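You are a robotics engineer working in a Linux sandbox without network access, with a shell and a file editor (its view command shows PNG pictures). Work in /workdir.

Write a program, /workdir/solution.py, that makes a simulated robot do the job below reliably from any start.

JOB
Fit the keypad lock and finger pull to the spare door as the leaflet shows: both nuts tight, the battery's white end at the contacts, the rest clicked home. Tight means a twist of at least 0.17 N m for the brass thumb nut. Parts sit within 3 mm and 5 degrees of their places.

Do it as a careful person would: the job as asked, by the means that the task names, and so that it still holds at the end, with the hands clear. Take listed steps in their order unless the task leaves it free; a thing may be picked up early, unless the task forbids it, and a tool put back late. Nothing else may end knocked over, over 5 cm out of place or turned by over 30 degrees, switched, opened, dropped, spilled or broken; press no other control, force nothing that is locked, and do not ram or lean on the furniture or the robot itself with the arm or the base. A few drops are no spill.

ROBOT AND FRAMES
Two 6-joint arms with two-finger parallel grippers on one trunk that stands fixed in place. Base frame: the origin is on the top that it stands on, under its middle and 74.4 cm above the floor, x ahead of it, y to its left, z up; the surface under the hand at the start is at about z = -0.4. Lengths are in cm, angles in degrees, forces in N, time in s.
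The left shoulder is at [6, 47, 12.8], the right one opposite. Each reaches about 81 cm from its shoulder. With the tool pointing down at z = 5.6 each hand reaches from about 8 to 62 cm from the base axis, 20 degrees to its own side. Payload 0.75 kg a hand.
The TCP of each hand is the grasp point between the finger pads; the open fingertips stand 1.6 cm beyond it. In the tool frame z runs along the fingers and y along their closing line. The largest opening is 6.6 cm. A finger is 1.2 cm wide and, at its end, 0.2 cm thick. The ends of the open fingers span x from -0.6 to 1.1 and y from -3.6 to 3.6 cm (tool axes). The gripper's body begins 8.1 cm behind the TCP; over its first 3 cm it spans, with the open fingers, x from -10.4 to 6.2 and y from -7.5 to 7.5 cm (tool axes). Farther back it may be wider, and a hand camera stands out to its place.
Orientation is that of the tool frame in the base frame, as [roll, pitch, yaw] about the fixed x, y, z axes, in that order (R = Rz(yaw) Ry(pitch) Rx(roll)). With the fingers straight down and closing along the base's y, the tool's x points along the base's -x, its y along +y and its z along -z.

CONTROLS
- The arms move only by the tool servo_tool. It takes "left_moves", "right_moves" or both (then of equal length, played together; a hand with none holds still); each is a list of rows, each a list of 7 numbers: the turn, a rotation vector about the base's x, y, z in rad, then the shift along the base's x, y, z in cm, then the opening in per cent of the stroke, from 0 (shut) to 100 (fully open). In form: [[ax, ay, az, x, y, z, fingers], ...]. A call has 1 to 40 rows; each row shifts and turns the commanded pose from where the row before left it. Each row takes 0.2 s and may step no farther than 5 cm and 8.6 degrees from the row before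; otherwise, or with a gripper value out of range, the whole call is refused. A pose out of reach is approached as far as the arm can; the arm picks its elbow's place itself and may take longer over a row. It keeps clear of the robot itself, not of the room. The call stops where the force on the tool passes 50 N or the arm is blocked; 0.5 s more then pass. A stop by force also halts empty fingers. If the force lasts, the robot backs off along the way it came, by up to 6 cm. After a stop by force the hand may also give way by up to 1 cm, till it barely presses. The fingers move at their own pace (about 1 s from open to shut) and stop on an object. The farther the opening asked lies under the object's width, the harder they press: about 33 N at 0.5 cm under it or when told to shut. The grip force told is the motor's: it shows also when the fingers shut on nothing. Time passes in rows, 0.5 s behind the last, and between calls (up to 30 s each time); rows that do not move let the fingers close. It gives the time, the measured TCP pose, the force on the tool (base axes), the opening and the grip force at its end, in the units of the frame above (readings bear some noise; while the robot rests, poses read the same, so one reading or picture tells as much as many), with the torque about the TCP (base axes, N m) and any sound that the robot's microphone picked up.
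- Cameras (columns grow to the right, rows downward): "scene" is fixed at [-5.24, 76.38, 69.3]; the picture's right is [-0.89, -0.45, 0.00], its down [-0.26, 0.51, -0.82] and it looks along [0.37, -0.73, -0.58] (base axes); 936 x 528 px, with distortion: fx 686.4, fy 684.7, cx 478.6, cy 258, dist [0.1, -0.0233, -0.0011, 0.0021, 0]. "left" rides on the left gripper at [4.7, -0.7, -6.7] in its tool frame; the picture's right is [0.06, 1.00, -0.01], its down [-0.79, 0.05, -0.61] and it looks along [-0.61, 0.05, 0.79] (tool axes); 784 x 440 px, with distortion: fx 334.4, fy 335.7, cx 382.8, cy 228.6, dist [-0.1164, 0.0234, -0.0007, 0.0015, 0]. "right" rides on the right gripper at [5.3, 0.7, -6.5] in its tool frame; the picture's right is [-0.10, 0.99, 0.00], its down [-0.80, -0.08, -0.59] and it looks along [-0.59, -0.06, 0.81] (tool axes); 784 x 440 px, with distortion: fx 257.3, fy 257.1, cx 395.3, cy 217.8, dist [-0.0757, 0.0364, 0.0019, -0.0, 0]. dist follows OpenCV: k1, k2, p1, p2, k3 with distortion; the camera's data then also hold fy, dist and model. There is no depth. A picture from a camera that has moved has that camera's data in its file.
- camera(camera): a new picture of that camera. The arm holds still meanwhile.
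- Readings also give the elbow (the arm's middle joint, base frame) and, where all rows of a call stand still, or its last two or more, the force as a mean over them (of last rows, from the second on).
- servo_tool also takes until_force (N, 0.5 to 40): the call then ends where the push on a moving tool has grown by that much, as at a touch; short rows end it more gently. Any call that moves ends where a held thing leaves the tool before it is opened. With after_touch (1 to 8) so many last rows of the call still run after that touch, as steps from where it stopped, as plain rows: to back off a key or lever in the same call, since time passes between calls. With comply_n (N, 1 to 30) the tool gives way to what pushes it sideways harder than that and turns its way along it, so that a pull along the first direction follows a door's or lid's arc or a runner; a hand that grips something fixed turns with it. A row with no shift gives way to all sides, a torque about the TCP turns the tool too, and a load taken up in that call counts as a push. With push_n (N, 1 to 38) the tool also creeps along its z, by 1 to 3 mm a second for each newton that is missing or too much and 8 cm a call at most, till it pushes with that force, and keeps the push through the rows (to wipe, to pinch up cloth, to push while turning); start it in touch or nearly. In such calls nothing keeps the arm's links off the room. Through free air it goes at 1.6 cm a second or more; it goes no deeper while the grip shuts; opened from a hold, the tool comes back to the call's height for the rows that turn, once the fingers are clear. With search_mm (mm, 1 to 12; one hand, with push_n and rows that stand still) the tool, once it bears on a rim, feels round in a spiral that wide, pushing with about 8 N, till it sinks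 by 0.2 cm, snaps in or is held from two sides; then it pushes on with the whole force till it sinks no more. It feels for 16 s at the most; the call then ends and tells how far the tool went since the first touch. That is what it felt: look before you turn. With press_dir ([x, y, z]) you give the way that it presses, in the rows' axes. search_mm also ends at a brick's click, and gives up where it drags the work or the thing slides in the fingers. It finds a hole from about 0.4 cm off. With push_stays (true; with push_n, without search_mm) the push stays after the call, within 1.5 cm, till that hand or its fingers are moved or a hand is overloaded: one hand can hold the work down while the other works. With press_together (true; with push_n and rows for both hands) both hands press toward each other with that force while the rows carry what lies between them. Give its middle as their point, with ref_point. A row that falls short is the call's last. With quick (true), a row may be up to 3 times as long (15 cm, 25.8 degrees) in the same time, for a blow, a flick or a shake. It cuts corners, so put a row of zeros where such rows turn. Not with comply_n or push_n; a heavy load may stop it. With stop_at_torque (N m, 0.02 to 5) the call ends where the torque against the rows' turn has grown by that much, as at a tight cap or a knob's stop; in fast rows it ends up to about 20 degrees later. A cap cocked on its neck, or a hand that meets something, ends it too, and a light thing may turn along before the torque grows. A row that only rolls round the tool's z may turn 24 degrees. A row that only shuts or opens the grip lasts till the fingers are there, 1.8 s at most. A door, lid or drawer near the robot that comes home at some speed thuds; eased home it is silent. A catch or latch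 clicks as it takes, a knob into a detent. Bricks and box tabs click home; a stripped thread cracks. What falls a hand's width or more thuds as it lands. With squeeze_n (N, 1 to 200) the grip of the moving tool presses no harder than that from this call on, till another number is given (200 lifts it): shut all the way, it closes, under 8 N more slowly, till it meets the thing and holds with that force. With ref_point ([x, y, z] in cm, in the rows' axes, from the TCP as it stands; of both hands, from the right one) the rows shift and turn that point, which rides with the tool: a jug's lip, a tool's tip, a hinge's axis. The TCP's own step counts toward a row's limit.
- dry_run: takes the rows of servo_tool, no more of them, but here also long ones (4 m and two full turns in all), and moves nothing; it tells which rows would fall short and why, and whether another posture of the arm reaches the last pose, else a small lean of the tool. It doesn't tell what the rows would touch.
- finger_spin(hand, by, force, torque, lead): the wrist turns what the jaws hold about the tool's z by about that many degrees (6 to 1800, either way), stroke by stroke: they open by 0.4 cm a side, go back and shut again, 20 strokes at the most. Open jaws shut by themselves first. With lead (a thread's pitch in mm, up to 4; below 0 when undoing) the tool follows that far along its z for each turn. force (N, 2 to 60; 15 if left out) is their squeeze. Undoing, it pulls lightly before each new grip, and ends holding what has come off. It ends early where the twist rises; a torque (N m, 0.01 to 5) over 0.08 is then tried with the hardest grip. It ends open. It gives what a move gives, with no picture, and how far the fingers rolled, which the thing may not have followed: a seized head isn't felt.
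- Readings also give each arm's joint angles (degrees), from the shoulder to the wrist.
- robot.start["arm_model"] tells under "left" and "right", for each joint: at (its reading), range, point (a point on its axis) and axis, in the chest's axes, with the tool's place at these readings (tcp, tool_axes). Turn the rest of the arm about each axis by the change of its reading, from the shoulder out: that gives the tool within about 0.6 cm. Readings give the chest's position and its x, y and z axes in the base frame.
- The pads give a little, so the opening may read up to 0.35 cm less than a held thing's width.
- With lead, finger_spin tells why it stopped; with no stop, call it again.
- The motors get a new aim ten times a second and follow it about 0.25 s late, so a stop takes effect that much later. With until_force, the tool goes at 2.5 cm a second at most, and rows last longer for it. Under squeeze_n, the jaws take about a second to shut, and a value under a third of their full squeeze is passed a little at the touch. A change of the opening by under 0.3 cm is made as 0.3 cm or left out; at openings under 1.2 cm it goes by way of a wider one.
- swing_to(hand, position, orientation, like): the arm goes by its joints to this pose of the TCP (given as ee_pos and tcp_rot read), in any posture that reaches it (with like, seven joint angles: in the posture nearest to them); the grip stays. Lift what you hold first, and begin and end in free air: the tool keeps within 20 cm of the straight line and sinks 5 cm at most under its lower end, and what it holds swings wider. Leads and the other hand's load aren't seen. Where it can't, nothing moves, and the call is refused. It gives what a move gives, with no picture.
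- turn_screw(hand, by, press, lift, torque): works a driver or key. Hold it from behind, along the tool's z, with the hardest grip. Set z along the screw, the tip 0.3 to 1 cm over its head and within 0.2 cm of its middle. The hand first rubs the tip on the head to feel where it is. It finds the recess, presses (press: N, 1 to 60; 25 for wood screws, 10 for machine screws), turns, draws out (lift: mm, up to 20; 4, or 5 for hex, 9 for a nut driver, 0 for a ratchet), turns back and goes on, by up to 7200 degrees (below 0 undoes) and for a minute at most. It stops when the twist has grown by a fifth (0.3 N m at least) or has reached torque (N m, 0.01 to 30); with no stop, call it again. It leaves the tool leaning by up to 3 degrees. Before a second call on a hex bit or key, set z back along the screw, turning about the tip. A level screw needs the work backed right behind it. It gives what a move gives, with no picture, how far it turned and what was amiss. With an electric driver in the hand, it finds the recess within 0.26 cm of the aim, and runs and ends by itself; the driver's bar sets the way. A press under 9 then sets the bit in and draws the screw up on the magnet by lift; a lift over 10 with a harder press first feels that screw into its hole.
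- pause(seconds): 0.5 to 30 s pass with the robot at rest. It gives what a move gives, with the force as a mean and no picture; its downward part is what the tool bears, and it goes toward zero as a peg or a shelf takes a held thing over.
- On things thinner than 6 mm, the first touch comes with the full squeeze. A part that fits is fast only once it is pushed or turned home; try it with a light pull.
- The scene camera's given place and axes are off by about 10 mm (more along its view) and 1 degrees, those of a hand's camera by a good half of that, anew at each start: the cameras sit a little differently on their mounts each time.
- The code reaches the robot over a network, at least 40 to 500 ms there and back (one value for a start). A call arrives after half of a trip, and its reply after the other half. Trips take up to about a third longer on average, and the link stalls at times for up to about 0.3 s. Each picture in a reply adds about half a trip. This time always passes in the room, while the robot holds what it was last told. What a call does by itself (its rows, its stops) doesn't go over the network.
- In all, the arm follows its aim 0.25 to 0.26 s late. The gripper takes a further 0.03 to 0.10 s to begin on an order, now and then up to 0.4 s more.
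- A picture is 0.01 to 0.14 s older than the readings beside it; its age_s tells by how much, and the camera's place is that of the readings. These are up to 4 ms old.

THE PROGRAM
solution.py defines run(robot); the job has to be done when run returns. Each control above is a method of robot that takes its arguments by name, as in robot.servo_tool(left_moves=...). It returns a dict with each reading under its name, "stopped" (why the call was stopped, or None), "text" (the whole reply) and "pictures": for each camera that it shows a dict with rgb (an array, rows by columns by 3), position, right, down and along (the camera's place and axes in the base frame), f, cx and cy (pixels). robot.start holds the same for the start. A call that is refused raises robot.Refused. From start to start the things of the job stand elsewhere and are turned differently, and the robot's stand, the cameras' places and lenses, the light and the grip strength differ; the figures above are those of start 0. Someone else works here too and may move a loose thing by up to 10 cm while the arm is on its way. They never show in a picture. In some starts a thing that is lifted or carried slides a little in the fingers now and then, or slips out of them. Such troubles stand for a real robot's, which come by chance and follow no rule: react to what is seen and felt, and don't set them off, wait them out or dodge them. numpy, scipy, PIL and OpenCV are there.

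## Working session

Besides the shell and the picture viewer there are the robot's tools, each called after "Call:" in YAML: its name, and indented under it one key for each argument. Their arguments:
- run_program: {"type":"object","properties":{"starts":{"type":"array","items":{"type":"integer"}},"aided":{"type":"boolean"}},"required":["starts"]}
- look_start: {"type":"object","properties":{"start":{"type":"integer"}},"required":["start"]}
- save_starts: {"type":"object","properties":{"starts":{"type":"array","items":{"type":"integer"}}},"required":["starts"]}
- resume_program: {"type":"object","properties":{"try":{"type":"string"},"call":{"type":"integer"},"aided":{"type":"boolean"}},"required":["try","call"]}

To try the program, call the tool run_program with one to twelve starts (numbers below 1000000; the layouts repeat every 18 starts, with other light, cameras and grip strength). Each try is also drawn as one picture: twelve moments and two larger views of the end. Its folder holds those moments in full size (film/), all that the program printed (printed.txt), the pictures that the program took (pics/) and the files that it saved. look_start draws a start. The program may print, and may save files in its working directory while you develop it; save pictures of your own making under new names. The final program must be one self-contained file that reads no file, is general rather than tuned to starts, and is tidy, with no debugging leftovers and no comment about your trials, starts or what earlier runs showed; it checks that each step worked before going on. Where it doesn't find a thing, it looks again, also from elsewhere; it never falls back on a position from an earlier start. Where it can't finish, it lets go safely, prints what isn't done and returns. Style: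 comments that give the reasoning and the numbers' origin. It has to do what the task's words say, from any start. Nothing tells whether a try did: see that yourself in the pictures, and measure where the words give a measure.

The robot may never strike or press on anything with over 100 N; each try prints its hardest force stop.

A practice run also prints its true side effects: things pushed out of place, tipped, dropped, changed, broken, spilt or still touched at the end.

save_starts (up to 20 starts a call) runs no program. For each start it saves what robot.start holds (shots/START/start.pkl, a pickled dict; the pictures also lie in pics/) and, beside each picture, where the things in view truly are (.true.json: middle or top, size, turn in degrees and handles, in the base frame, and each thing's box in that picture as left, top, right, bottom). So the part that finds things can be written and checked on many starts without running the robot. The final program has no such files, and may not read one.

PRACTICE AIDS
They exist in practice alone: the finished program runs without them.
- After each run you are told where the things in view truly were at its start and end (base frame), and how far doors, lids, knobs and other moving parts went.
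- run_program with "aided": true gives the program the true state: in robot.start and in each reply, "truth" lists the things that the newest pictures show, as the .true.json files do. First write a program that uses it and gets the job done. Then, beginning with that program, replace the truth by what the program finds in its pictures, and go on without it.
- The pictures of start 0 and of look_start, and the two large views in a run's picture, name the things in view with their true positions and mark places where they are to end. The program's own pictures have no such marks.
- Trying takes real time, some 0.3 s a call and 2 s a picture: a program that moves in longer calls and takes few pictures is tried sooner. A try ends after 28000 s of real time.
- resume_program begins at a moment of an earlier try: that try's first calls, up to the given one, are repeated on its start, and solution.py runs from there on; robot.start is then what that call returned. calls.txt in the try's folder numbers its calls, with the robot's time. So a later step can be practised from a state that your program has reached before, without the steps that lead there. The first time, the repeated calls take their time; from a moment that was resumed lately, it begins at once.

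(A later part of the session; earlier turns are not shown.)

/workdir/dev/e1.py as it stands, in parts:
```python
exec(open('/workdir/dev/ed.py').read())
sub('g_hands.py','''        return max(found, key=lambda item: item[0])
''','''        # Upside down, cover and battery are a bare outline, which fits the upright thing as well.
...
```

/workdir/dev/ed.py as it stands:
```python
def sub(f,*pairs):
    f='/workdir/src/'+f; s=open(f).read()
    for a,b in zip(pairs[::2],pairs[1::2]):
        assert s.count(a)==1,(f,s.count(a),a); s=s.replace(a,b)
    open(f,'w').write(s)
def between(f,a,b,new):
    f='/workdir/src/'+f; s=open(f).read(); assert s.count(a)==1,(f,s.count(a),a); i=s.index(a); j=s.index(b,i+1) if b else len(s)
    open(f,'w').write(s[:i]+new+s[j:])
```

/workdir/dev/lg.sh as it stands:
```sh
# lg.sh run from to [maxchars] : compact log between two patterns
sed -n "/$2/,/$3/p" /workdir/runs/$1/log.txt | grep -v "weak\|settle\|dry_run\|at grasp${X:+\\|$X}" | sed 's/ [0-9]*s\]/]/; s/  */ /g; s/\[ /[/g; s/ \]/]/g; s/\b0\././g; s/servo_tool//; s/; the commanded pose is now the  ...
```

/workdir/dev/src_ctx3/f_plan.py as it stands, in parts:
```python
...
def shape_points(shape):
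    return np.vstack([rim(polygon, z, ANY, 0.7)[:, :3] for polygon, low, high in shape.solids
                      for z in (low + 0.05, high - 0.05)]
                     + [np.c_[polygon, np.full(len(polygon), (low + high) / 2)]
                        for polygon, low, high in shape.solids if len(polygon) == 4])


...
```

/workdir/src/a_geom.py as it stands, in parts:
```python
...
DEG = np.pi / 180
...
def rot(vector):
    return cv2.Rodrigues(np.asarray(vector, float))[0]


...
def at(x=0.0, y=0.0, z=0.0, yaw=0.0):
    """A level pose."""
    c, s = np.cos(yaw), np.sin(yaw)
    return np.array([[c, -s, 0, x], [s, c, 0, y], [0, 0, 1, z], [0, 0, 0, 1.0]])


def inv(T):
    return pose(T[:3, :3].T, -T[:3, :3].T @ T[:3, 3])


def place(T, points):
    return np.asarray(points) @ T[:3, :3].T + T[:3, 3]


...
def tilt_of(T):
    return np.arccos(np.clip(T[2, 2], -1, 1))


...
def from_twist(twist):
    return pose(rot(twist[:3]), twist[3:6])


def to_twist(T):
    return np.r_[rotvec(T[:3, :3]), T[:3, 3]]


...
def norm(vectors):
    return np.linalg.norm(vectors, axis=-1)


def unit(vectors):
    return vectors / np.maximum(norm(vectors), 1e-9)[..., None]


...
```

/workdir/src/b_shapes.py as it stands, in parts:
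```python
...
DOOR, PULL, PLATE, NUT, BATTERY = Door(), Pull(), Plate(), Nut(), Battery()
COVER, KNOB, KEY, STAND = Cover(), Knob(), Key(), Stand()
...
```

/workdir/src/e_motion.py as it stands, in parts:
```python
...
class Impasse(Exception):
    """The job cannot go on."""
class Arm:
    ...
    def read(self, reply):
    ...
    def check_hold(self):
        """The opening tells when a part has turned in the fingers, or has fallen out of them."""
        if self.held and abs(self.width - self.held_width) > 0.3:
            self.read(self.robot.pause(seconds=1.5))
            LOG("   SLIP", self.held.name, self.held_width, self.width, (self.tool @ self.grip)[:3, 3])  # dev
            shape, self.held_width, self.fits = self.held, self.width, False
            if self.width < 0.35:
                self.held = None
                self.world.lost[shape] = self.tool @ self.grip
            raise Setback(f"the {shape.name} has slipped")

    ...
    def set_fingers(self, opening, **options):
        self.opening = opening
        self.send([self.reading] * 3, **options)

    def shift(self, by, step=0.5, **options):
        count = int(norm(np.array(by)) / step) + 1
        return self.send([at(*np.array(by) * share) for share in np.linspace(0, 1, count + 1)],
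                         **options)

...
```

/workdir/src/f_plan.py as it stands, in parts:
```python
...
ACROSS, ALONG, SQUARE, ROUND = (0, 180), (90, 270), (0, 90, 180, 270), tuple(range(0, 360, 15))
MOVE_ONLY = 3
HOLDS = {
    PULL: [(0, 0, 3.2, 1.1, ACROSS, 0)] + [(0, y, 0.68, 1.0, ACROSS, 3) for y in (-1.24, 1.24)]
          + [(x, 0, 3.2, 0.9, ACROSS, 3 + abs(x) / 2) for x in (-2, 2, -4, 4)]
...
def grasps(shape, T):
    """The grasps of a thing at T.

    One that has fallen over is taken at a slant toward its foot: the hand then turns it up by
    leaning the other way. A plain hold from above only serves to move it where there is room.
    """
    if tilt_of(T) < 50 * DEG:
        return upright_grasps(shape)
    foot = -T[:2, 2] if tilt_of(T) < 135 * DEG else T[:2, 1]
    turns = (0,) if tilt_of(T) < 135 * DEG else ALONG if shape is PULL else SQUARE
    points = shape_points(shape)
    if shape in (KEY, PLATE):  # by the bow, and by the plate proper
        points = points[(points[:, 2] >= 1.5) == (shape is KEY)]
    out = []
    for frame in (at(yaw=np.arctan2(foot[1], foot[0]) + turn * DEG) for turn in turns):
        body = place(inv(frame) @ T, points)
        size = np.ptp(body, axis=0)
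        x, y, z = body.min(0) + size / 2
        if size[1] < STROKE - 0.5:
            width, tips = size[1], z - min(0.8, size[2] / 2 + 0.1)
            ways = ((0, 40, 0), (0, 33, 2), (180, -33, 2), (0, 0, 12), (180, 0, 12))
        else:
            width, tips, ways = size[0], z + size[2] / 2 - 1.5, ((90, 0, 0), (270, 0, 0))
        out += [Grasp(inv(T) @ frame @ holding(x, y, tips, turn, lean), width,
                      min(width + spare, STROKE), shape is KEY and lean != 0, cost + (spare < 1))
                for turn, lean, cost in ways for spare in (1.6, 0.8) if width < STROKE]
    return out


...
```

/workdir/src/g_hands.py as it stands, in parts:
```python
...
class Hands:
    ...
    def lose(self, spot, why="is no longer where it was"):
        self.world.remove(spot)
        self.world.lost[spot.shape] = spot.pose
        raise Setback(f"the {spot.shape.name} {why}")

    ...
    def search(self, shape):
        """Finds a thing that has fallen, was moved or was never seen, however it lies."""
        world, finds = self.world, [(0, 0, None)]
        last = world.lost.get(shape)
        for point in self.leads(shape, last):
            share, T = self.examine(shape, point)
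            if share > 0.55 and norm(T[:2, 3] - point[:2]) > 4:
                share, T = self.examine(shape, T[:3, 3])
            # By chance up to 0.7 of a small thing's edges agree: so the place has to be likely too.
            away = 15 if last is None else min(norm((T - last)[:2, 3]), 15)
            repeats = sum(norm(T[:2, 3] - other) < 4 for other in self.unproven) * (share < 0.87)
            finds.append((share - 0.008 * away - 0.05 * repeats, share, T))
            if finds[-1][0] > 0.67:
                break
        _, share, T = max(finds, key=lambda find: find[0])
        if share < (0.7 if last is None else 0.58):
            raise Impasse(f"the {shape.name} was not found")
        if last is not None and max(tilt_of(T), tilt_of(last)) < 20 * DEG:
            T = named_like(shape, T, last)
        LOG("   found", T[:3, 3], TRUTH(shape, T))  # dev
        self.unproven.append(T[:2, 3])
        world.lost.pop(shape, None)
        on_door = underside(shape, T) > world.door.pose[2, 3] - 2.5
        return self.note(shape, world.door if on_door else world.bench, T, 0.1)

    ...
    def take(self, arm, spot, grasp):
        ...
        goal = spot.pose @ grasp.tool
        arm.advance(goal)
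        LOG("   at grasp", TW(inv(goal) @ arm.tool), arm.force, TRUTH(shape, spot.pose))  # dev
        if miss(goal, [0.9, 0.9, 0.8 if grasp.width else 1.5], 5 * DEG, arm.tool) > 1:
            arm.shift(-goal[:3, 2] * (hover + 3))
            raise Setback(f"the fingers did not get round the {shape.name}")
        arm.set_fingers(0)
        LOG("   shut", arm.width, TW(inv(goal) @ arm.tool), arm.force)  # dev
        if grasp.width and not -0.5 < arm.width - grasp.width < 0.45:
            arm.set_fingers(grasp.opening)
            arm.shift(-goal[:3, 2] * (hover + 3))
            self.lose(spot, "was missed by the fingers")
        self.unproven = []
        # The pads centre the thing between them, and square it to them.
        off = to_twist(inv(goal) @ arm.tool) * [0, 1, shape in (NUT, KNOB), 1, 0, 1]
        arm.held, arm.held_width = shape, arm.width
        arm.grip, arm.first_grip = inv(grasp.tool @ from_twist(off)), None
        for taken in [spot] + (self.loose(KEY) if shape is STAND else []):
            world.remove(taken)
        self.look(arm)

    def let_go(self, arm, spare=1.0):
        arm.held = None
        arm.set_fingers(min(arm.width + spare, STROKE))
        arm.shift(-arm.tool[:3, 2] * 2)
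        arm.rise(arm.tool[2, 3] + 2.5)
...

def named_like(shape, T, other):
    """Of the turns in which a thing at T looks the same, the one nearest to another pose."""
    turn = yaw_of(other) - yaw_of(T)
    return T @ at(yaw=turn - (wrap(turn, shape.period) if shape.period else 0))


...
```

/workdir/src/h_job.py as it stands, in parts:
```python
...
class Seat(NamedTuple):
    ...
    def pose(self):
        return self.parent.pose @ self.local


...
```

Call:
run_program:
  starts: [78,84,87,96]
  aided: true

```text
start 78: the program ran to its end; ended at 1595 s after 928 calls; force stops 0; side effects: none; picture: runs/034_start78/film.png
truly, at the start (base frame, cm): lock plate middle [35.5, 7.6, 1.5], turned 130.0 degrees; blue finger pull middle [35.5, -50.4, 0.3], turned -7.0 degrees; brass thumb nut middle [4.6, -18.4, 0.0], turned 93.0 degrees; brass thumb nut middle [15.5, -29.5, 0.0], turned 38.0 degrees; green block battery middle [55.1, 12.1, 0.2], turned 16.0 degrees; keypad cover middle [40.5, 27.6, 0.9], turned 26.0 degrees; silver lock knob middle [20.0, -45.3, 0.6], turned -48.0 degrees; red master key middle [28.8, -40.3, 2.0], turned 90.0 degrees; key stand middle [28.8, -40.3, 0.2], turned -90.0 degrees; keypad lock leaflet middle [67.8, -2.3, 12.8], turned -100.0 degrees
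truly, at the end (base frame, cm): lock plate middle [37.0, 0.7, 5.3], turned -98.0 degrees; blue finger pull middle [35.9, -6.7, 2.6], turned -98.0 degrees; keypad cover middle [37.0, 0.7, 5.0], turned -98.0 degrees; silver lock knob middle [33.7, 1.2, 7.8], turned 82.0 degrees; red master key middle [33.7, 1.2, 9.9], turned 82.0 degrees; key stand middle [28.1, -40.4, 0.2], turned -90.0 degrees
The lock and the pull are fitted.

start 84: the program ran to its end; ended at 4226 s after 1716 calls; force stops 0; side effects: none; picture: runs/034_start84/film.png
truly, at the start (base frame, cm): lock plate middle [33.6, 28.5, 1.4], turned 11.0 degrees; blue finger pull middle [51.1, -24.3, 0.2], turned 56.0 degrees; brass thumb nut middle [9.7, -13.9, -0.1], turned 50.0 degrees; brass thumb nut middle [35.7, -26.8, -0.1], turned 147.0 degrees; green block battery middle [33.9, -16.7, 0.1], turned -23.0 degrees; keypad cover middle [40.5, 51.6, 0.7], turned -62.0 degrees; silver lock knob middle [45.8, 32.6, 0.4], turned 163.0 degrees; red master key middle [23.4, -32.1, 1.8], turned 132.0 degrees; key stand middle [23.4, -32.1, 0.1], turned -48.0 degrees; keypad lock leaflet middle [65.5, 16.6, 13.4], turned -87.0 degrees
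truly, at the end (base frame, cm): lock plate middle [33.6, 28.5, 1.4], turned 11.0 degrees; blue finger pull middle [27.0, 2.6, 4.3], turned -178.0 degrees; brass thumb nut middle [9.7, -13.9, -0.1], turned 50.0 degrees; brass thumb nut middle [35.7, -26.8, -0.1], turned 147.0 degrees; green block battery middle [33.9, -16.7, 0.1], turned -23.0 degrees; keypad cover middle [40.5, 51.6, 0.7], turned -62.0 degrees; silver lock knob middle [45.8, 32.6, 0.4], turned 163.0 degrees; red master key middle [23.4, -32.1, 1.8], turned 132.0 degrees; key stand middle [23.4, -32.1, 0.1], turned -48.0 degrees
Trying again: the finger pull has slipped.
Trying again: the finger pull was missed by the fingers.
Trying again: the finger pull was missed by the fingers.
Trying again: the finger pull was missed by the fingers.
Trying again: the finger pull was missed by the fingers.
Trying again: the finger pull was missed by the fingers.
Trying again: the finger pull was missed by the fingers.
Trying again: the finger pull was missed by the fingers.
Trying again: the finger pull was missed by the fingers.
Trying again: the finger pull was missed by the fingers.
Trying again: the finger pull is no longer where it was.
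Stopping: the finger pull was not found.
Not done: finger pull, lock plate, near nut, far nut, battery, keypad cover, knob, key, key stand back in its place.

start 87: the program ran to its end; ended at 3498 s after 1720 calls; force stops 0; side effects: none; picture: runs/034_start87/film.png
truly, at the start (base frame, cm): lock plate middle [45.9, 44.1, 1.5], turned 177.0 degrees; blue finger pull middle [35.6, -27.7, 0.3], turned 76.0 degrees; brass thumb nut middle [13.7, -16.3, 0.0], turned 178.0 degrees; brass thumb nut middle [48.4, 27.4, 0.0], turned 25.0 degrees; green block battery middle [33.7, -36.6, 0.2], turned -154.0 degrees; keypad cover middle [36.8, 17.3, 0.9], turned -90.0 degrees; silver lock knob middle [38.5, -40.3, 0.6], turned 146.0 degrees; red master key middle [44.2, -44.2, 2.0], turned 120.0 degrees; key stand middle [44.2, -44.2, 0.2], turned -60.0 degrees; keypad lock leaflet middle [67.3, 9.9, 12.7], turned -89.0 degrees
truly, at the end (base frame, cm): lock plate middle [38.1, 7.7, 5.3], turned -91.0 degrees; blue finger pull middle [37.9, 0.2, 2.6], turned 89.0 degrees; keypad cover middle [38.1, 7.7, 5.0], turned -92.0 degrees; silver lock knob middle [34.7, 7.8, 7.8], turned -92.0 degrees; red master key middle [34.8, 7.8, 9.9], turned 89.0 degrees; key stand middle [44.2, -44.3, 0.2], turned -150.0 degrees
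Trying again: the finger pull is not under the hand.
Trying again: the thumb nut has slipped.
Trying again: the thumb nut is no longer where it was.
Trying again: the keypad cover is not under the hand.
Trying again: the key stand has slipped.
Trying again: the key was missed by the fingers.
Trying again: the key stand is no longer where it was.
The lock and the pull are fitted.

start 96: the program ran to its end; ended at 1579 s after 935 calls; force stops 0; side effects: none; picture: runs/034_start96/film.png
truly, at the start (base frame, cm): lock plate middle [35.5, 7.6, 1.5], turned 130.0 degrees; blue finger pull middle [35.5, -50.4, 0.3], turned -7.0 degrees; brass thumb nut middle [4.6, -18.4, 0.0], turned 93.0 degrees; brass thumb nut middle [15.5, -29.5, 0.0], turned 38.0 degrees; green block battery middle [55.1, 12.1, 0.2], turned 16.0 degrees; keypad cover middle [40.5, 27.6, 0.9], turned 26.0 degrees; silver lock knob middle [20.0, -45.3, 0.6], turned -48.0 degrees; red master key middle [28.8, -40.3, 2.0], turned 90.0 degrees; key stand middle [28.8, -40.3, 0.2], turned -90.0 degrees; keypad lock leaflet middle [67.8, -2.3, 12.8], turned -100.0 degrees
truly, at the end (base frame, cm): lock plate middle [37.0, 0.6, 5.3], turned -98.0 degrees; blue finger pull middle [35.9, -6.8, 2.6], turned -98.0 degrees; keypad cover middle [37.0, 0.6, 5.0], turned -98.0 degrees; silver lock knob middle [33.7, 1.1, 7.8], turned 82.0 degrees; red master key middle [33.7, 1.1, 9.9], turned 82.0 degrees; key stand middle [28.1, -40.4, 0.2], turned -90.0 degrees
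The lock and the pull are fitted.
```

```bash
cd /workdir; X="grip" W=170 bash dev/lg.sh 034_start84 "== finger" "zzz" 3300
```

```text
[63] == finger pull
[64] fetch finger pull right False [51.25 -25. -.46] [.15 . 2.68] r[. . .]
[68] again finger pull [(165, .99), (165, .99), (27, .17), (17, .09)]
[72] hover 148 1.00 [-.04 .07 .07] r[-. .2 -.1]
[75] hover 148 1.00 [-.02 .01 -.01] r[-.1 -.1 .]
[79] shut 3.08 [-.09 -.1 .11] r[.2 -.3 -.] [.9 .56 3.91]
[90] >  {} stopped in row 6 (right hand): the held thing left the tool
[91] SLIP finger pull 3.08 .00 [23.16 1.64 6.01]
[91] !! the finger pull has slipped
[95] == finger pull
[109] search finger pull [23.16 1.64 3.37] [(82, 71), (41, 72), (39, 151), (39, 40), (37, 13), (36, 165)]
[109] found [23.25 2.27 4.17] truth-est [.45 .23 -1.67] yaw .9 tilt 72
[110] fetch finger pull left False [23.25 2.27 4.17] [.15 -1.76 1.63] r[71.4 -.1 -.1]
[114] again finger pull [(181, .87), (181, .87), (181, .87), (40, .19)]
[119] hover 165 .95 [.01 .02 -.04] r[-.2 -.1 -.]
[123] hover 172 .96 [-.05 -.02 .02] r[-.1 -.1 -.1]
[127] shut 1.76 [.07 -.05 .2] r[.4 .3 .2] [-.87 1.57 1.46]
[129] !! the finger pull was missed by the fingers
[133] == finger pull
[145] search finger pull [23.23 2.26 3.06] [(82, 72), (81, 72), (81, 71), (48, 180), (39, 151), (34, 41)]
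[145] found [23.55 2.37 4.13] truth-est [.45 .23 -1.63] yaw 1.2 tilt 72
[146] fetch finger pull right False [23.55 2.37 4.13] [.15 1.76 1.62] r[-71.7 . -.1]
[151] again finger pull [(184, .89), (184, .89), (29, .14), (27, .14)]
[156] hover 190 .99 [-.04 .02 .01] r[. -. -.1]
[159] hover 183 .97 [-. . -.] r[.2 . .]
[163] shut 1.74 [.21 -.02 .25] r[-.1 .3 -.] [-2.56 -5.32 .72]
[165] !! the finger pull was missed by the fingers
[168] == finger pull
[181] search finger pull [23.54 2.43 3.02] [(82, 72), (40, 149), (39, 167), (32, 45), (29, 31), (27, 46)]
[181] found [23.91 2.32 4.06] truth-est [.49 .18 -1.56] yaw 1.3 tilt 72
[182] fetch finger pull left False [23.91 2.32 4.06] [.15 -1.76 1.61] r[72. -. -.]
[186] again finger pull [(179, .86), (179, .86), (179, .86), (54, .38)]
[191] hover 178 .98 [-.03 -. .] r[.3 -.1 -.]
[196] hover 170 .97 [-. . .04] r[.1 . -.]
[200] shut 1.77 [.02 .02 .12] r[.1 -.1 -.1] [-.66 1.45 2.32]
[202] !! the finger pull was missed by the fingers
[206] == finger pull
[218] search finger pull [23.88 2.32 2.97] [(83, 73), (83, 72), (82, 72), (76, 80), (47, 180), (40, 42)]
[218] found [24.26 2.35 4.05] truth-est [.54 .15 -1.55] yaw 1.2 tilt 72
[219] fetch finger pull left False [24.26 2.35 4.05] [-.15 1.76 1.59] r[. 106.5 145.1]
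[223] again finger pull [(181, .87), (181, .87), (181, .87), (35, .17)]
[228] hover 174 .96 [.01 .01 -.01] r[-.5 . -.]
[231] hover 171 .94 [-. .02 -.] r[-.4 .1 -.]
[235] shut 1.76 [.1 .05 .16] r[.2 .2 .2] [-1.61 1.79 2.19]
[237] !! the finger pull was missed by the fingers
[241] == finger pull
[253] search finger pull [24.25 2.35 2.94] [(83, 73), (82, 72), (60, 175), (54, 90), (43, 41), (40, 150)]
[277] search finger pull [26. 2.1 4.87] [(83, 72), (78, 72), (77, 72), (34, 80), (30, 169), (29, 41)]
[290] search finger pull [20.46 15.17 .73] [(45, 90), (42, 64), (42, 15), (38, 52), (38, 44), (38, 11)]
[333] search finger pull [24.54 2.46 4.56] [(71, 72), (69, 71), (42, 42), (40, 151), (34, 49), (34, 35)]
[346] search finger pull [.29 -7.19 .76] [(28, 74), (27, 78)]
[364] search finger pull [4.41 59.62 .76] [(49, 83), (45, 171), (43, 172), (41, 82), (41, 26)
```

```bash
cd /workdir && X="grip\|hover" W=150 bash dev/lg.sh 034_start87 "== key$" "zzz" 3300; grep -h -B1 -A2 "slid" runs/034_start{78,96}/log.txt | grep "slid\|again" | sed 's/  */ /g' | cut -c1-90 | head -20
```

```text
[1332] == key
[1333] fetch key stand right False [44.46 -43.97 -.77] [.15 . 1.98] r[. . .]
[1338] again key stand [(68, 1.0), (68, 1.0)]
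[1347] shut 4.34 [.08 -.15 .12] r[.4 -.1 .] [.18 -.33 2.27]
[1351] >  {} stopped in row 1 (right hand): the held thing left the tool
[1352] SLIP key stand 4.34 .50 [43.84 -44. 1.05]
[1352] !! the key stand has slipped
[1355] == key
[1362] put [.39 .07 1.19] r[-.6 -1.6 .2] .00 [-1.9 -.6 24.]
[1367] fetch key left True [23.95 1.07 3.85] [-. -.15 3.68] r[-. -. -90.]
[1374] again key [(35, .65), (34, .63), (31, .57), (30, .56)]
[1391] shut .00 [-.11 .01 .13] r[-. -.1 -.2] [-.64 .18 1.56]
[1393] !! the key was missed by the fingers
[1397] == key
[1410] search key [24.72 .8 3.16] [(100, 90), (84, 90), (73, 45), (68, 44), (65, 90), (65, 84)]
[1410] found [23.77 .96 3.45] truth-est [1.83 -.16 -.35] yaw -.4 tilt 90
[1411] fetch key left True [23.77 .96 3.45] [-. 1.42 3.07] r[-44.4 44.4 81.8]
[1415] again key [(33, 1.0), (33, 1.0), (35, .69)]
[1432] shut 2.27 [.52 -.97 -.47] r[-1.5 1. -1.9] [8.97 .88 12.81]
[1451] above [-.04 .05] [-.07 .07 1.63] r[-.2 -.2 .3] [.36 -.92 2.59]
[1456] >  {} heard: snap
[1459] down [-.02 .05 .34] r[-.7 -.2 .2] [-3.13 4.27 9.6] truth-est [-.02 -.23 -.34] yaw .6 tilt 1
[1459] pushed [-3.13 4.27 9.6] snap
[1472] seated key 1.00 [-.09 .02 -.02 .01] truth-est [-.12 -.2 .05] yaw -.0 tilt 0
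[1472] == return stand
[1473] fetch key stand right True [23.96 1.07 3.11] [.15 . 1.98] r[. . .]
[1478] again key stand [(7, .47), (18, .25), (4, .44), (16, .22)]
[1478] !! the key stand is no longer where it was
[1481] == return stand
[1494] search key stand [23.94 1.06 3.08] [(0, 90), (0, 74)]
[1520] search key stand [35.93 1.82 5.3] [(42, 45), (41, 62), (38, 64), (0, 84)]
[1534] search key stand [22.74 -12.14 -.79] [(0, 90), (0, 61), (0, 56), (0, 7)]
[1583] search key stand [2.66 59.97 1.38] [(55, 19), (54, 90), (53, 90), (53, 66), (53, 19), (50, 19)]
[1601] search key stand [6.01 64.39 -.51] [(54, 90), (53, 94), (46, 52), (39, 14), (38, 50), (38, 15)]
[1622] search key stand [.05 55.02 5.27] [(50, 18), (49, 20), (47, 56), (44, 90), (43, 20), (42, 90)]
[1642] search key stand [21.3 60.2 1.38] [(54, 167), (51, 53), (50, 56), (49, 7), (48, 53), (48, 12)]
[1685] search key stand [43.4 -44. -.81] [(90, 0), (89, 180), (89, 0), (58, 25), (57, 35), (50, 81)]
[1685] found [43.28 -44.04 -.81] truth-est [-.08 -.16 .11] yaw -.2 tilt 0
[1686] fetch key stand right True [43.28 -44.04 -.81] [-. -.15 1.98] r[-. -. -90.]
[1690] again key stand [(72, 1.0), (72, 1.0)]
[1699] shut 4.34 [.15 -.14 .19] r[.1 -. .2] [-.22 .31 3.38]
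[1711] put [-.06 -.21 -.03] r[-.4 -.3 -.] .00 [-.6 .5 14.8]
[1720] cpu 455.73
[163 289s] slid 14.50 [-0.07 -0.3 0. ] r[0.1 0.2 0.3] [-6.7 3.6 3.5]
[231 384s] slid 3.00 [0.44 0.58 0.02] r[-0.5 0.6 0.2] [4. 3.5 6.4]
[242 404s] again thumb nut [(61, 0.88), (61, 0.88)]
[652 1172s] slid 3.00 [-0.24 -0.12 0.05] r[-0.2 -0.2 -0.5] [ 7.4 -5.3 13. ]
[661 1181s] again battery [(84, 0.98), (84, 0.98), (51, 0.49), (44, 0.42)]
[796 1401s] slid 3.00 [ 0.21 0.28 -0. ] r[-0.1 0.1 -0.1] [-13.8 0.9 27. ]
[807 1413s] again knob [(58, 1.0), (58, 1.0)]
[151 266s] slid 15.50 [-0.13 -0.86 0.05] r[ 0.6 -0. 0.6] [-10.8 4.4 4.5]
[225 373s] slid 3.00 [-0.46 0.47 -0.02] r[-0.2 -1.1 0.1] [-3.1 5.2 12.2]
[234 382s] again thumb nut [(62, 0.9), (62, 0.9)]
[658 1163s] slid 3.00 [-0.52 0.24 0.13] r[-0.9 -1. -0.5] [10.7 -6.1 10. ]
[668 1172s] again battery [(86, 1.0), (86, 1.0), (49, 0.47), (45, 0.43)]
[810 1402s] slid 3.00 [0.5 0.27 0.04] r[ 0. 0.4 -0.1] [-12.7 2.5 24.9]
[821 1414s] again knob [(57, 0.98), (56, 0.97)]
```

```bash
cd /workdir && cat > /tmp/e.py <<'EOF'
exec(open('/workdir/dev/ed.py').read())
sub('e_motion.py','''            if self.width < 0.35:
''','''            if self.width < (1.0 if shape is STAND else 0.35):  # the stand's key may stay behind
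''')
between('g_hands.py','''        if grasp.width and not -0.5 < arm.width''','''        for taken in [spot]''','''        # The pads centre the thing between them, and square it to them.
        off = to_twist(inv(goal) @ arm.tool) * [0, 1, shape in (NUT, KNOB), 1, 0, 1]
        grip, width = inv(grasp.tool @ from_twist(off)), grasp.width
        if tilt_of(spot.pose) > FALLEN and arm.width < width - 0.4:
            grip, width = flat_to_pads(shape, grip)
        if width and not -0.5 < arm.width - width < 0.45:
            arm.set_fingers(grasp.opening)
            arm.shift(-goal[:3, 2] * (hover + 3))
            self.lose(spot, "was missed by the fingers")
        self.unproven = []
        arm.held, arm.held_width, arm.grip, arm.first_grip = shape, arm.width, grip, None
''')
sub('g_hands.py','''def named_like(''','''def flat_to_pads(shape, grip):
    """The grip on a thing that lay aslant, once the pads have turned it flat to them, and its width."""
    face = max([*grip[:3, :3].T, *-grip[:3, :3].T], key=lambda axis: axis[1])
    grip = pose(rot(unit(np.cross(face, [0, 1, 0])) * np.arccos(min(face[1], 1))), 0) @ grip
    across = place(grip, shape_points(shape))[:, 1]
    return at(y=-across.min() - np.ptp(across) / 2) @ grip, np.ptp(across)


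def named_like(''',
'''        world, finds = self.world, [(0, 0, None)]''','''        world, finds = self.world, []''')
between('g_hands.py','''            repeats = sum(norm(T[:2, 3] - other)''','''        if last is not None and max(tilt''','''            repeats = min(sum(norm(T[:2, 3] - other) < 4 for other in self.unproven), 3)
            if share > (0.7 if last is None else 0.58):
                finds.append((share - 0.008 * away - 0.05 * repeats, T))
                if finds[-1][0] > 0.67:
                    break
        if not finds:
            raise Impasse(f"the {shape.name} was not found")
        _, T = max(finds, key=lambda find: find[0])
''')
sub('f_plan.py','''    if tilt_of(T) < 50 * DEG:
        return upright''','''    if tilt_of(T) < FALLEN:
        return upright''','''MOVE_ONLY = 3
''','''MOVE_ONLY = 3
FALLEN = 50 * DEG  # from this tilt on, these holds cannot be had
''')
EOF
python /tmp/e.py; sed -i 's/^SEED=1; PDROP=.*/SEED=5; PDROP={PULL:.6,PLATE:.25,NUT:.3,BATTERY:.3,COVER:.25,KNOB:.4,KEY:.4,STAND:.3}/' dev/drop.py; python dev/build.py dev/drop.py
```

```text
(no output)
```

Call:
run_program:
  starts: [84,90,91,93,94,95,97,98]
  aided: true

```text
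start 84: the program ran to its end; ended at 2196 s after 1256 calls; force stops 0; side effects: none; picture: runs/035_start84/film.png
truly, at the start (base frame, cm): lock plate middle [33.6, 28.5, 1.4], turned 11.0 degrees; blue finger pull middle [51.1, -24.3, 0.2], turned 56.0 degrees; brass thumb nut middle [9.7, -13.9, -0.1], turned 50.0 degrees; brass thumb nut middle [35.7, -26.8, -0.1], turned 147.0 degrees; green block battery middle [33.9, -16.7, 0.1], turned -23.0 degrees; keypad cover middle [40.5, 51.6, 0.7], turned -62.0 degrees; silver lock knob middle [45.8, 32.6, 0.4], turned 163.0 degrees; red master key middle [23.4, -32.1, 1.8], turned 132.0 degrees; key stand middle [23.4, -32.1, 0.1], turned -48.0 degrees; keypad lock leaflet middle [65.5, 16.6, 13.4], turned -87.0 degrees
truly, at the end (base frame, cm): lock plate middle [36.1, 17.7, 5.2], turned -85.0 degrees; blue finger pull middle [36.7, 10.2, 2.5], turned -85.0 degrees; keypad cover middle [36.1, 17.7, 4.8], turned -85.0 degrees; silver lock knob middle [32.7, 17.4, 7.7], turned 95.0 degrees; red master key middle [32.7, 17.4, 9.8], turned -85.0 degrees; key stand middle [23.6, -32.0, 0.1], turned -47.0 degrees
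Trying again: the finger pull has slipped.
Trying again: the battery has slipped.
Trying again: the key has slipped.
Trying again: the key stand has slipped.
The lock and the pull are fitted.

start 90: the program ran to its end; ended at 1416 s after 733 calls; force stops 0; side effects: none; picture: runs/035_start90/film.png
truly, at the start (base frame, cm): lock plate middle [16.9, 31.3, 1.8], turned -61.0 degrees; blue finger pull middle [64.1, -20.5, 0.6], turned -114.0 degrees; brass thumb nut middle [43.7, -30.6, 0.3], turned -1.0 degrees; brass thumb nut middle [33.1, 27.3, 0.3], turned -107.0 degrees; green block battery middle [33.2, -35.2, 0.5], turned -122.0 degrees; keypad cover middle [2.9, 12.4, 1.2], turned 103.0 degrees; silver lock knob middle [21.4, -27.4, 0.9], turned -69.0 degrees; red master key middle [45.3, -37.5, 2.3], turned -72.0 degrees; key stand middle [45.3, -37.5, 0.5], turned -67.0 degrees
truly, at the end (base frame, cm): lock plate middle [33.1, 8.6, 5.6], turned -76.0 degrees; blue finger pull middle [34.8, 1.2, 2.9], turned -76.0 degrees; brass thumb nut middle [43.7, -30.6, 0.3], turned -1.0 degrees; brass thumb nut middle [26.6, 7.0, 5.7], turned -112.0 degrees; green block battery middle [33.2, -35.2, 0.5], turned -122.0 degrees; keypad cover middle [2.9, 12.4, 1.2], turned 103.0 degrees; silver lock knob middle [21.4, -27.4, 0.9], turned -69.0 degrees; red master key middle [45.3, -37.5, 2.3], turned -72.0 degrees; key stand middle [45.3, -37.5, 0.5], turned -67.0 degrees; keypad lock leaflet middle [58.6, 32.5, 13.1], turned -75.0 degrees
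Trying again: the finger pull has slipped.
Trying again: the lock plate has slipped.
Trying again: the thumb nut has slipped.
Trying again: the thumb nut has slipped.
Trying again: the thumb nut has slipped.
Trying again: the thumb nut has slipped.
Trying again: the thumb nut has slipped.
Trying again: the thumb nut has slipped.
Trying again: the thumb nut has slipped.
Trying again: the thumb nut has slipped.
Trying again: the thumb nut has slipped.
Trying again: the thumb nut has slipped.
Trying again: the thumb nut has slipped.
Trying again: the thumb nut has slipped.
Stopping: the thumb nut has slipped.
Not done: near nut, far nut, battery, keypad cover, knob, key, key stand back in its place.

start 91: the program ran to its end; ended at 1954 s after 1120 calls; force stops 0; side effects: none; picture: runs/035_start91/film.png
truly, at the start (base frame, cm): lock plate middle [37.4, 15.1, 1.5], turned 105.0 degrees; blue finger pull middle [53.2, -31.8, 0.3], turned -78.0 degrees; brass thumb nut middle [9.6, -24.1, 0.0], turned 8.0 degrees; brass thumb nut middle [28.8, -26.9, 0.0], turned 20.0 degrees; green block battery middle [39.2, 26.5, 0.2], turned -137.0 degrees; keypad cover middle [8.2, 29.9, 0.9], turned 130.0 degrees; silver lock knob middle [14.4, -26.9, 0.6], turned -179.0 degrees; red master key middle [22.3, -43.3, 2.0], turned 77.0 degrees; key stand middle [22.3, -43.3, 0.2], turned -103.0 degrees; keypad lock leaflet middle [66.3, 22.7, 13.6], turned -91.0 degrees
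truly, at the end (base frame, cm): lock plate middle [36.5, 7.1, 5.3], turned -91.0 degrees; blue finger pull middle [36.3, -0.4, 2.7], turned -91.0 degrees; keypad cover middle [36.5, 7.1, 5.0], turned -91.0 degrees; silver lock knob middle [33.1, 7.2, 7.8], turned 88.0 degrees; red master key middle [33.1, 7.2, 9.9], turned 88.0 degrees; key stand middle [22.5, -43.3, 0.2], turned -104.0 degrees
Trying again: the thumb nut has slipped.
Trying again: the battery has slipped.
Trying again: the knob has slipped.
Trying again: the key stand has slipped.
The lock and the pull are fitted.

start 93: the program ran to its end; ended at 2527 s after 1393 calls; force stops 0; side effects: none; picture: runs/035_start93/film.png
truly, at the start (base frame, cm): lock plate middle [30.3, 18.4, 1.4], turned -112.0 degrees; blue finger pull middle [36.1, -23.2, 0.2], turned 36.0 degrees; brass thumb nut middle [38.4, 29.9, -0.1], turned 31.0 degrees; brass thumb nut middle [20.6, -29.5, -0.1], turned -79.0 degrees; green block battery middle [12.3, -27.8, 0.1], turned 99.0 degrees; keypad cover middle [20.9, 30.9, 0.7], turned -100.0 degrees; silver lock knob middle [27.4, -23.2, 0.4], turned 105.0 degrees; red master key middle [22.5, -39.5, 1.8], turned 85.0 degrees; keypad lock leaflet middle [61.6, 16.9, 12.2], turned -88.0 degrees; key stand middle [22.5, -39.5, 0.1], turned -95.0 degrees
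truly, at the end (base frame, cm): lock plate middle [32.1, 12.0, 5.2], turned -90.0 degrees; blue finger pull middle [32.0, 4.6, 2.5], turned 90.0 degrees; keypad cover middle [32.1, 12.0, 4.8], turned -90.0 degrees; silver lock knob middle [28.7, 12.0, 7.7], turned 90.0 degrees; red master key middle [28.7, 12.0, 9.8], turned 90.0 degrees; key stand middle [22.3, -39.5, 0.1], turned -94.0 degrees; keypad lock leaflet middle [61.6, 16.9, 12.2], turned -88.0 degrees
Trying again: the finger pull has slipped.
Trying again: the lock plate has slipped.
Trying again: the thumb nut is not under the hand.
Trying again: the keypad cover has slipped.
Trying again: the key has slipped.
Trying again: the fingers did not get round the key.
The lock and the pull are fitted.

start 94: the program ran to its end; ended at 4577 s after 2426 calls; force stops 1, the hardest at 53 N; side effects: none; picture: runs/035_start94/film.png
truly, at the start (base frame, cm): lock plate middle [3.3, 30.0, 1.3], turned 71.0 degrees; blue finger pull middle [33.8, -32.7, 0.1], turned -142.0 degrees; brass thumb nut middle [16.9, -26.1, -0.2], turned -14.0 degrees; brass thumb nut middle [33.4, -18.4, -0.2], turned -9.0 degrees; green block battery middle [42.5, 33.7, -0.1], turned -15.0 degrees; keypad cover middle [31.4, 49.0, 0.6], turned 30.0 degrees; silver lock knob middle [12.1, -12.8, 0.3], turned -113.0 degrees; red master key middle [20.8, -31.8, 1.7], turned 97.0 degrees; key stand middle [20.8, -31.8, 0.0], turned -83.0 degrees; keypad lock leaflet middle [60.2, 32.0, 11.8], turned -87.0 degrees
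truly, at the end (base frame, cm): lock plate middle [30.1, 14.6, 5.1], turned -85.0 degrees; blue finger pull middle [30.9, 7.1, 2.4], turned -84.0 degrees; keypad cover middle [30.1, 14.6, 4.7], turned -85.0 degrees; silver lock knob middle [26.7, 14.3, 7.5], turned 95.0 degrees; red master key middle [26.7, 14.3, 9.6], turned 95.0 degrees; key stand middle [20.7, -31.7, 0.0], turned -83.0 degrees; keypad lock leaflet middle [60.2, 32.0, 11.8], turned -87.0 degrees
Trying again: the battery has slipped.
Trying again: the battery is no longer where it was.
Trying again: the knob has slipped.
Trying again: the knob cannot be got from where it lies.
Trying again: the knob cannot be got from where it lies.
Trying again: the knob cannot be got from where it lies.
Trying again: the key stand has slipped.
Trying again: the key is no longer where it was.
Trying again: the key is not under the hand.
Trying again: the right arm was stopped: stopped in row 10 (right hand): the force on the tool passed its limit at 53 N (the readings are from after the stop); the commanded pose is now the measured one.
The lock and the pull are fitted.

start 95: the program ran to its end; ended at 2478 s after 1277 calls; force stops 0; side effects: none; picture: runs/035_start95/film.png
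truly, at the start (base frame, cm): lock plate middle [30.2, 33.4, 1.4], turned -141.0 degrees; blue finger pull middle [48.2, -17.2, 0.2], turned -115.0 degrees; brass thumb nut middle [17.9, -18.0, -0.1], turned 38.0 degrees; brass thumb nut middle [16.9, -8.5, -0.1], turned -40.0 degrees; green block battery middle [46.6, 35.1, 0.1], turned 117.0 degrees; keypad cover middle [30.0, 50.5, 0.8], turned 80.0 degrees; silver lock knob middle [37.5, -32.7, 0.5], turned -139.0 degrees; red master key middle [31.4, -27.0, 1.9], turned 102.0 degrees; key stand middle [31.4, -27.0, 0.1], turned -78.0 degrees; keypad lock leaflet middle [64.3, 29.7, 13.3], turned -85.0 degrees
truly, at the end (base frame, cm): lock plate middle [36.5, 18.3, 5.2], turned -86.0 degrees; blue finger pull middle [37.0, 10.9, 2.5], turned 95.0 degrees; keypad cover middle [36.5, 18.3, 4.9], turned -86.0 degrees; silver lock knob middle [33.1, 18.1, 7.7], turned 94.0 degrees; red master key middle [33.1, 18.1, 9.8], turned 95.0 degrees; key stand middle [31.2, -26.7, 0.1], turned -77.0 degrees; keypad lock leaflet middle [64.3, 29.7, 13.3], turned -85.0 degrees
Trying again: the lock plate has slipped.
Trying again: the battery has slipped.
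Trying again: the knob is not under the hand.
Trying again: the knob has slipped.
The lock and the pull are fitted.

start 97: the program ran to its end; ended at 2061 s after 1032 calls; force stops 0; side effects: none; picture: runs/035_start97/film.png
truly, at the start (base frame, cm): lock plate middle [38.8, 14.2, 2.2], turned 41.0 degrees; blue finger pull middle [33.0, -32.0, 1.0], turned -144.0 degrees; brass thumb nut middle [4.6, -19.3, 0.7], turned -79.0 degrees; brass thumb nut middle [14.9, -33.7, 0.7], turned 77.0 degrees; green block battery middle [25.8, -41.9, 0.9], turned -27.0 degrees; keypad cover middle [33.3, 36.1, 1.6], turned -39.0 degrees; silver lock knob middle [46.3, 30.9, 1.3], turned 122.0 degrees; red master key middle [41.8, -43.0, 2.7], turned 92.0 degrees; key stand middle [41.8, -43.0, 0.9], turned -88.0 degrees; keypad lock leaflet middle [65.1, 17.3, 13.2], turned -90.0 degrees
truly, at the end (base frame, cm): lock plate middle [35.9, 3.0, 6.0], turned -92.0 degrees; blue finger pull middle [35.5, -4.4, 3.3], turned -92.0 degrees; keypad cover middle [35.9, 3.0, 5.7], turned -92.0 degrees; silver lock knob middle [32.5, 3.2, 8.5], turned 88.0 degrees; red master key middle [32.5, 3.2, 10.6], turned 88.0 degrees; key stand middle [41.2, -43.0, 0.9], turned -88.0 degrees
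Trying again: the lock plate has slipped.
Trying again: the thumb nut is not under the hand.
Trying again: the thumb nut has slipped.
Trying again: the battery has slipped.
The lock and the pull are fitted.

start 98: the program ran to its end; ended at 2316 s after 1188 calls; force stops 0; side effects: none; picture: runs/035_start98/film.png
truly, at the start (base frame, cm): lock plate middle [39.3, 25.0, 2.2], turned -101.0 degrees; blue finger pull middle [32.2, -25.1, 1.0], turned -91.0 degrees; brass thumb nut middle [2.2, -17.8, 0.7], turned 104.0 degrees; brass thumb nut middle [14.0, -25.9, 0.7], turned 22.0 degrees; green block battery middle [11.7, -15.0, 0.8], turned 0.0 degrees; keypad cover middle [19.9, 30.3, 1.5], turned -35.0 degrees; silver lock knob middle [51.0, 33.6, 1.2], turned 10.0 degrees; red master key middle [32.5, -40.7, 2.6], turned 91.0 degrees; key stand middle [32.5, -40.7, 0.9], turned -94.0 degrees; keypad lock leaflet middle [70.5, 13.5, 13.6], turned -97.0 degrees
truly, at the end (base frame, cm): lock plate middle [37.7, 8.8, 6.0], turned -97.0 degrees; blue finger pull middle [36.8, 1.3, 3.3], turned 83.0 degrees; keypad cover middle [37.7, 8.8, 5.6], turned -97.0 degrees; silver lock knob middle [34.4, 9.3, 8.4], turned -98.0 degrees; red master key middle [34.3, 9.3, 10.5], turned 82.0 degrees; key stand middle [32.6, -40.7, 0.9], turned -94.0 degrees
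Trying again: the thumb nut has slipped.
Trying again: the right arm cannot reach [31. 10.  8.].
Trying again: the battery has slipped.
Trying again: the battery has slipped.
Trying again: the battery has slipped.
The lock and the pull are fitted.
```

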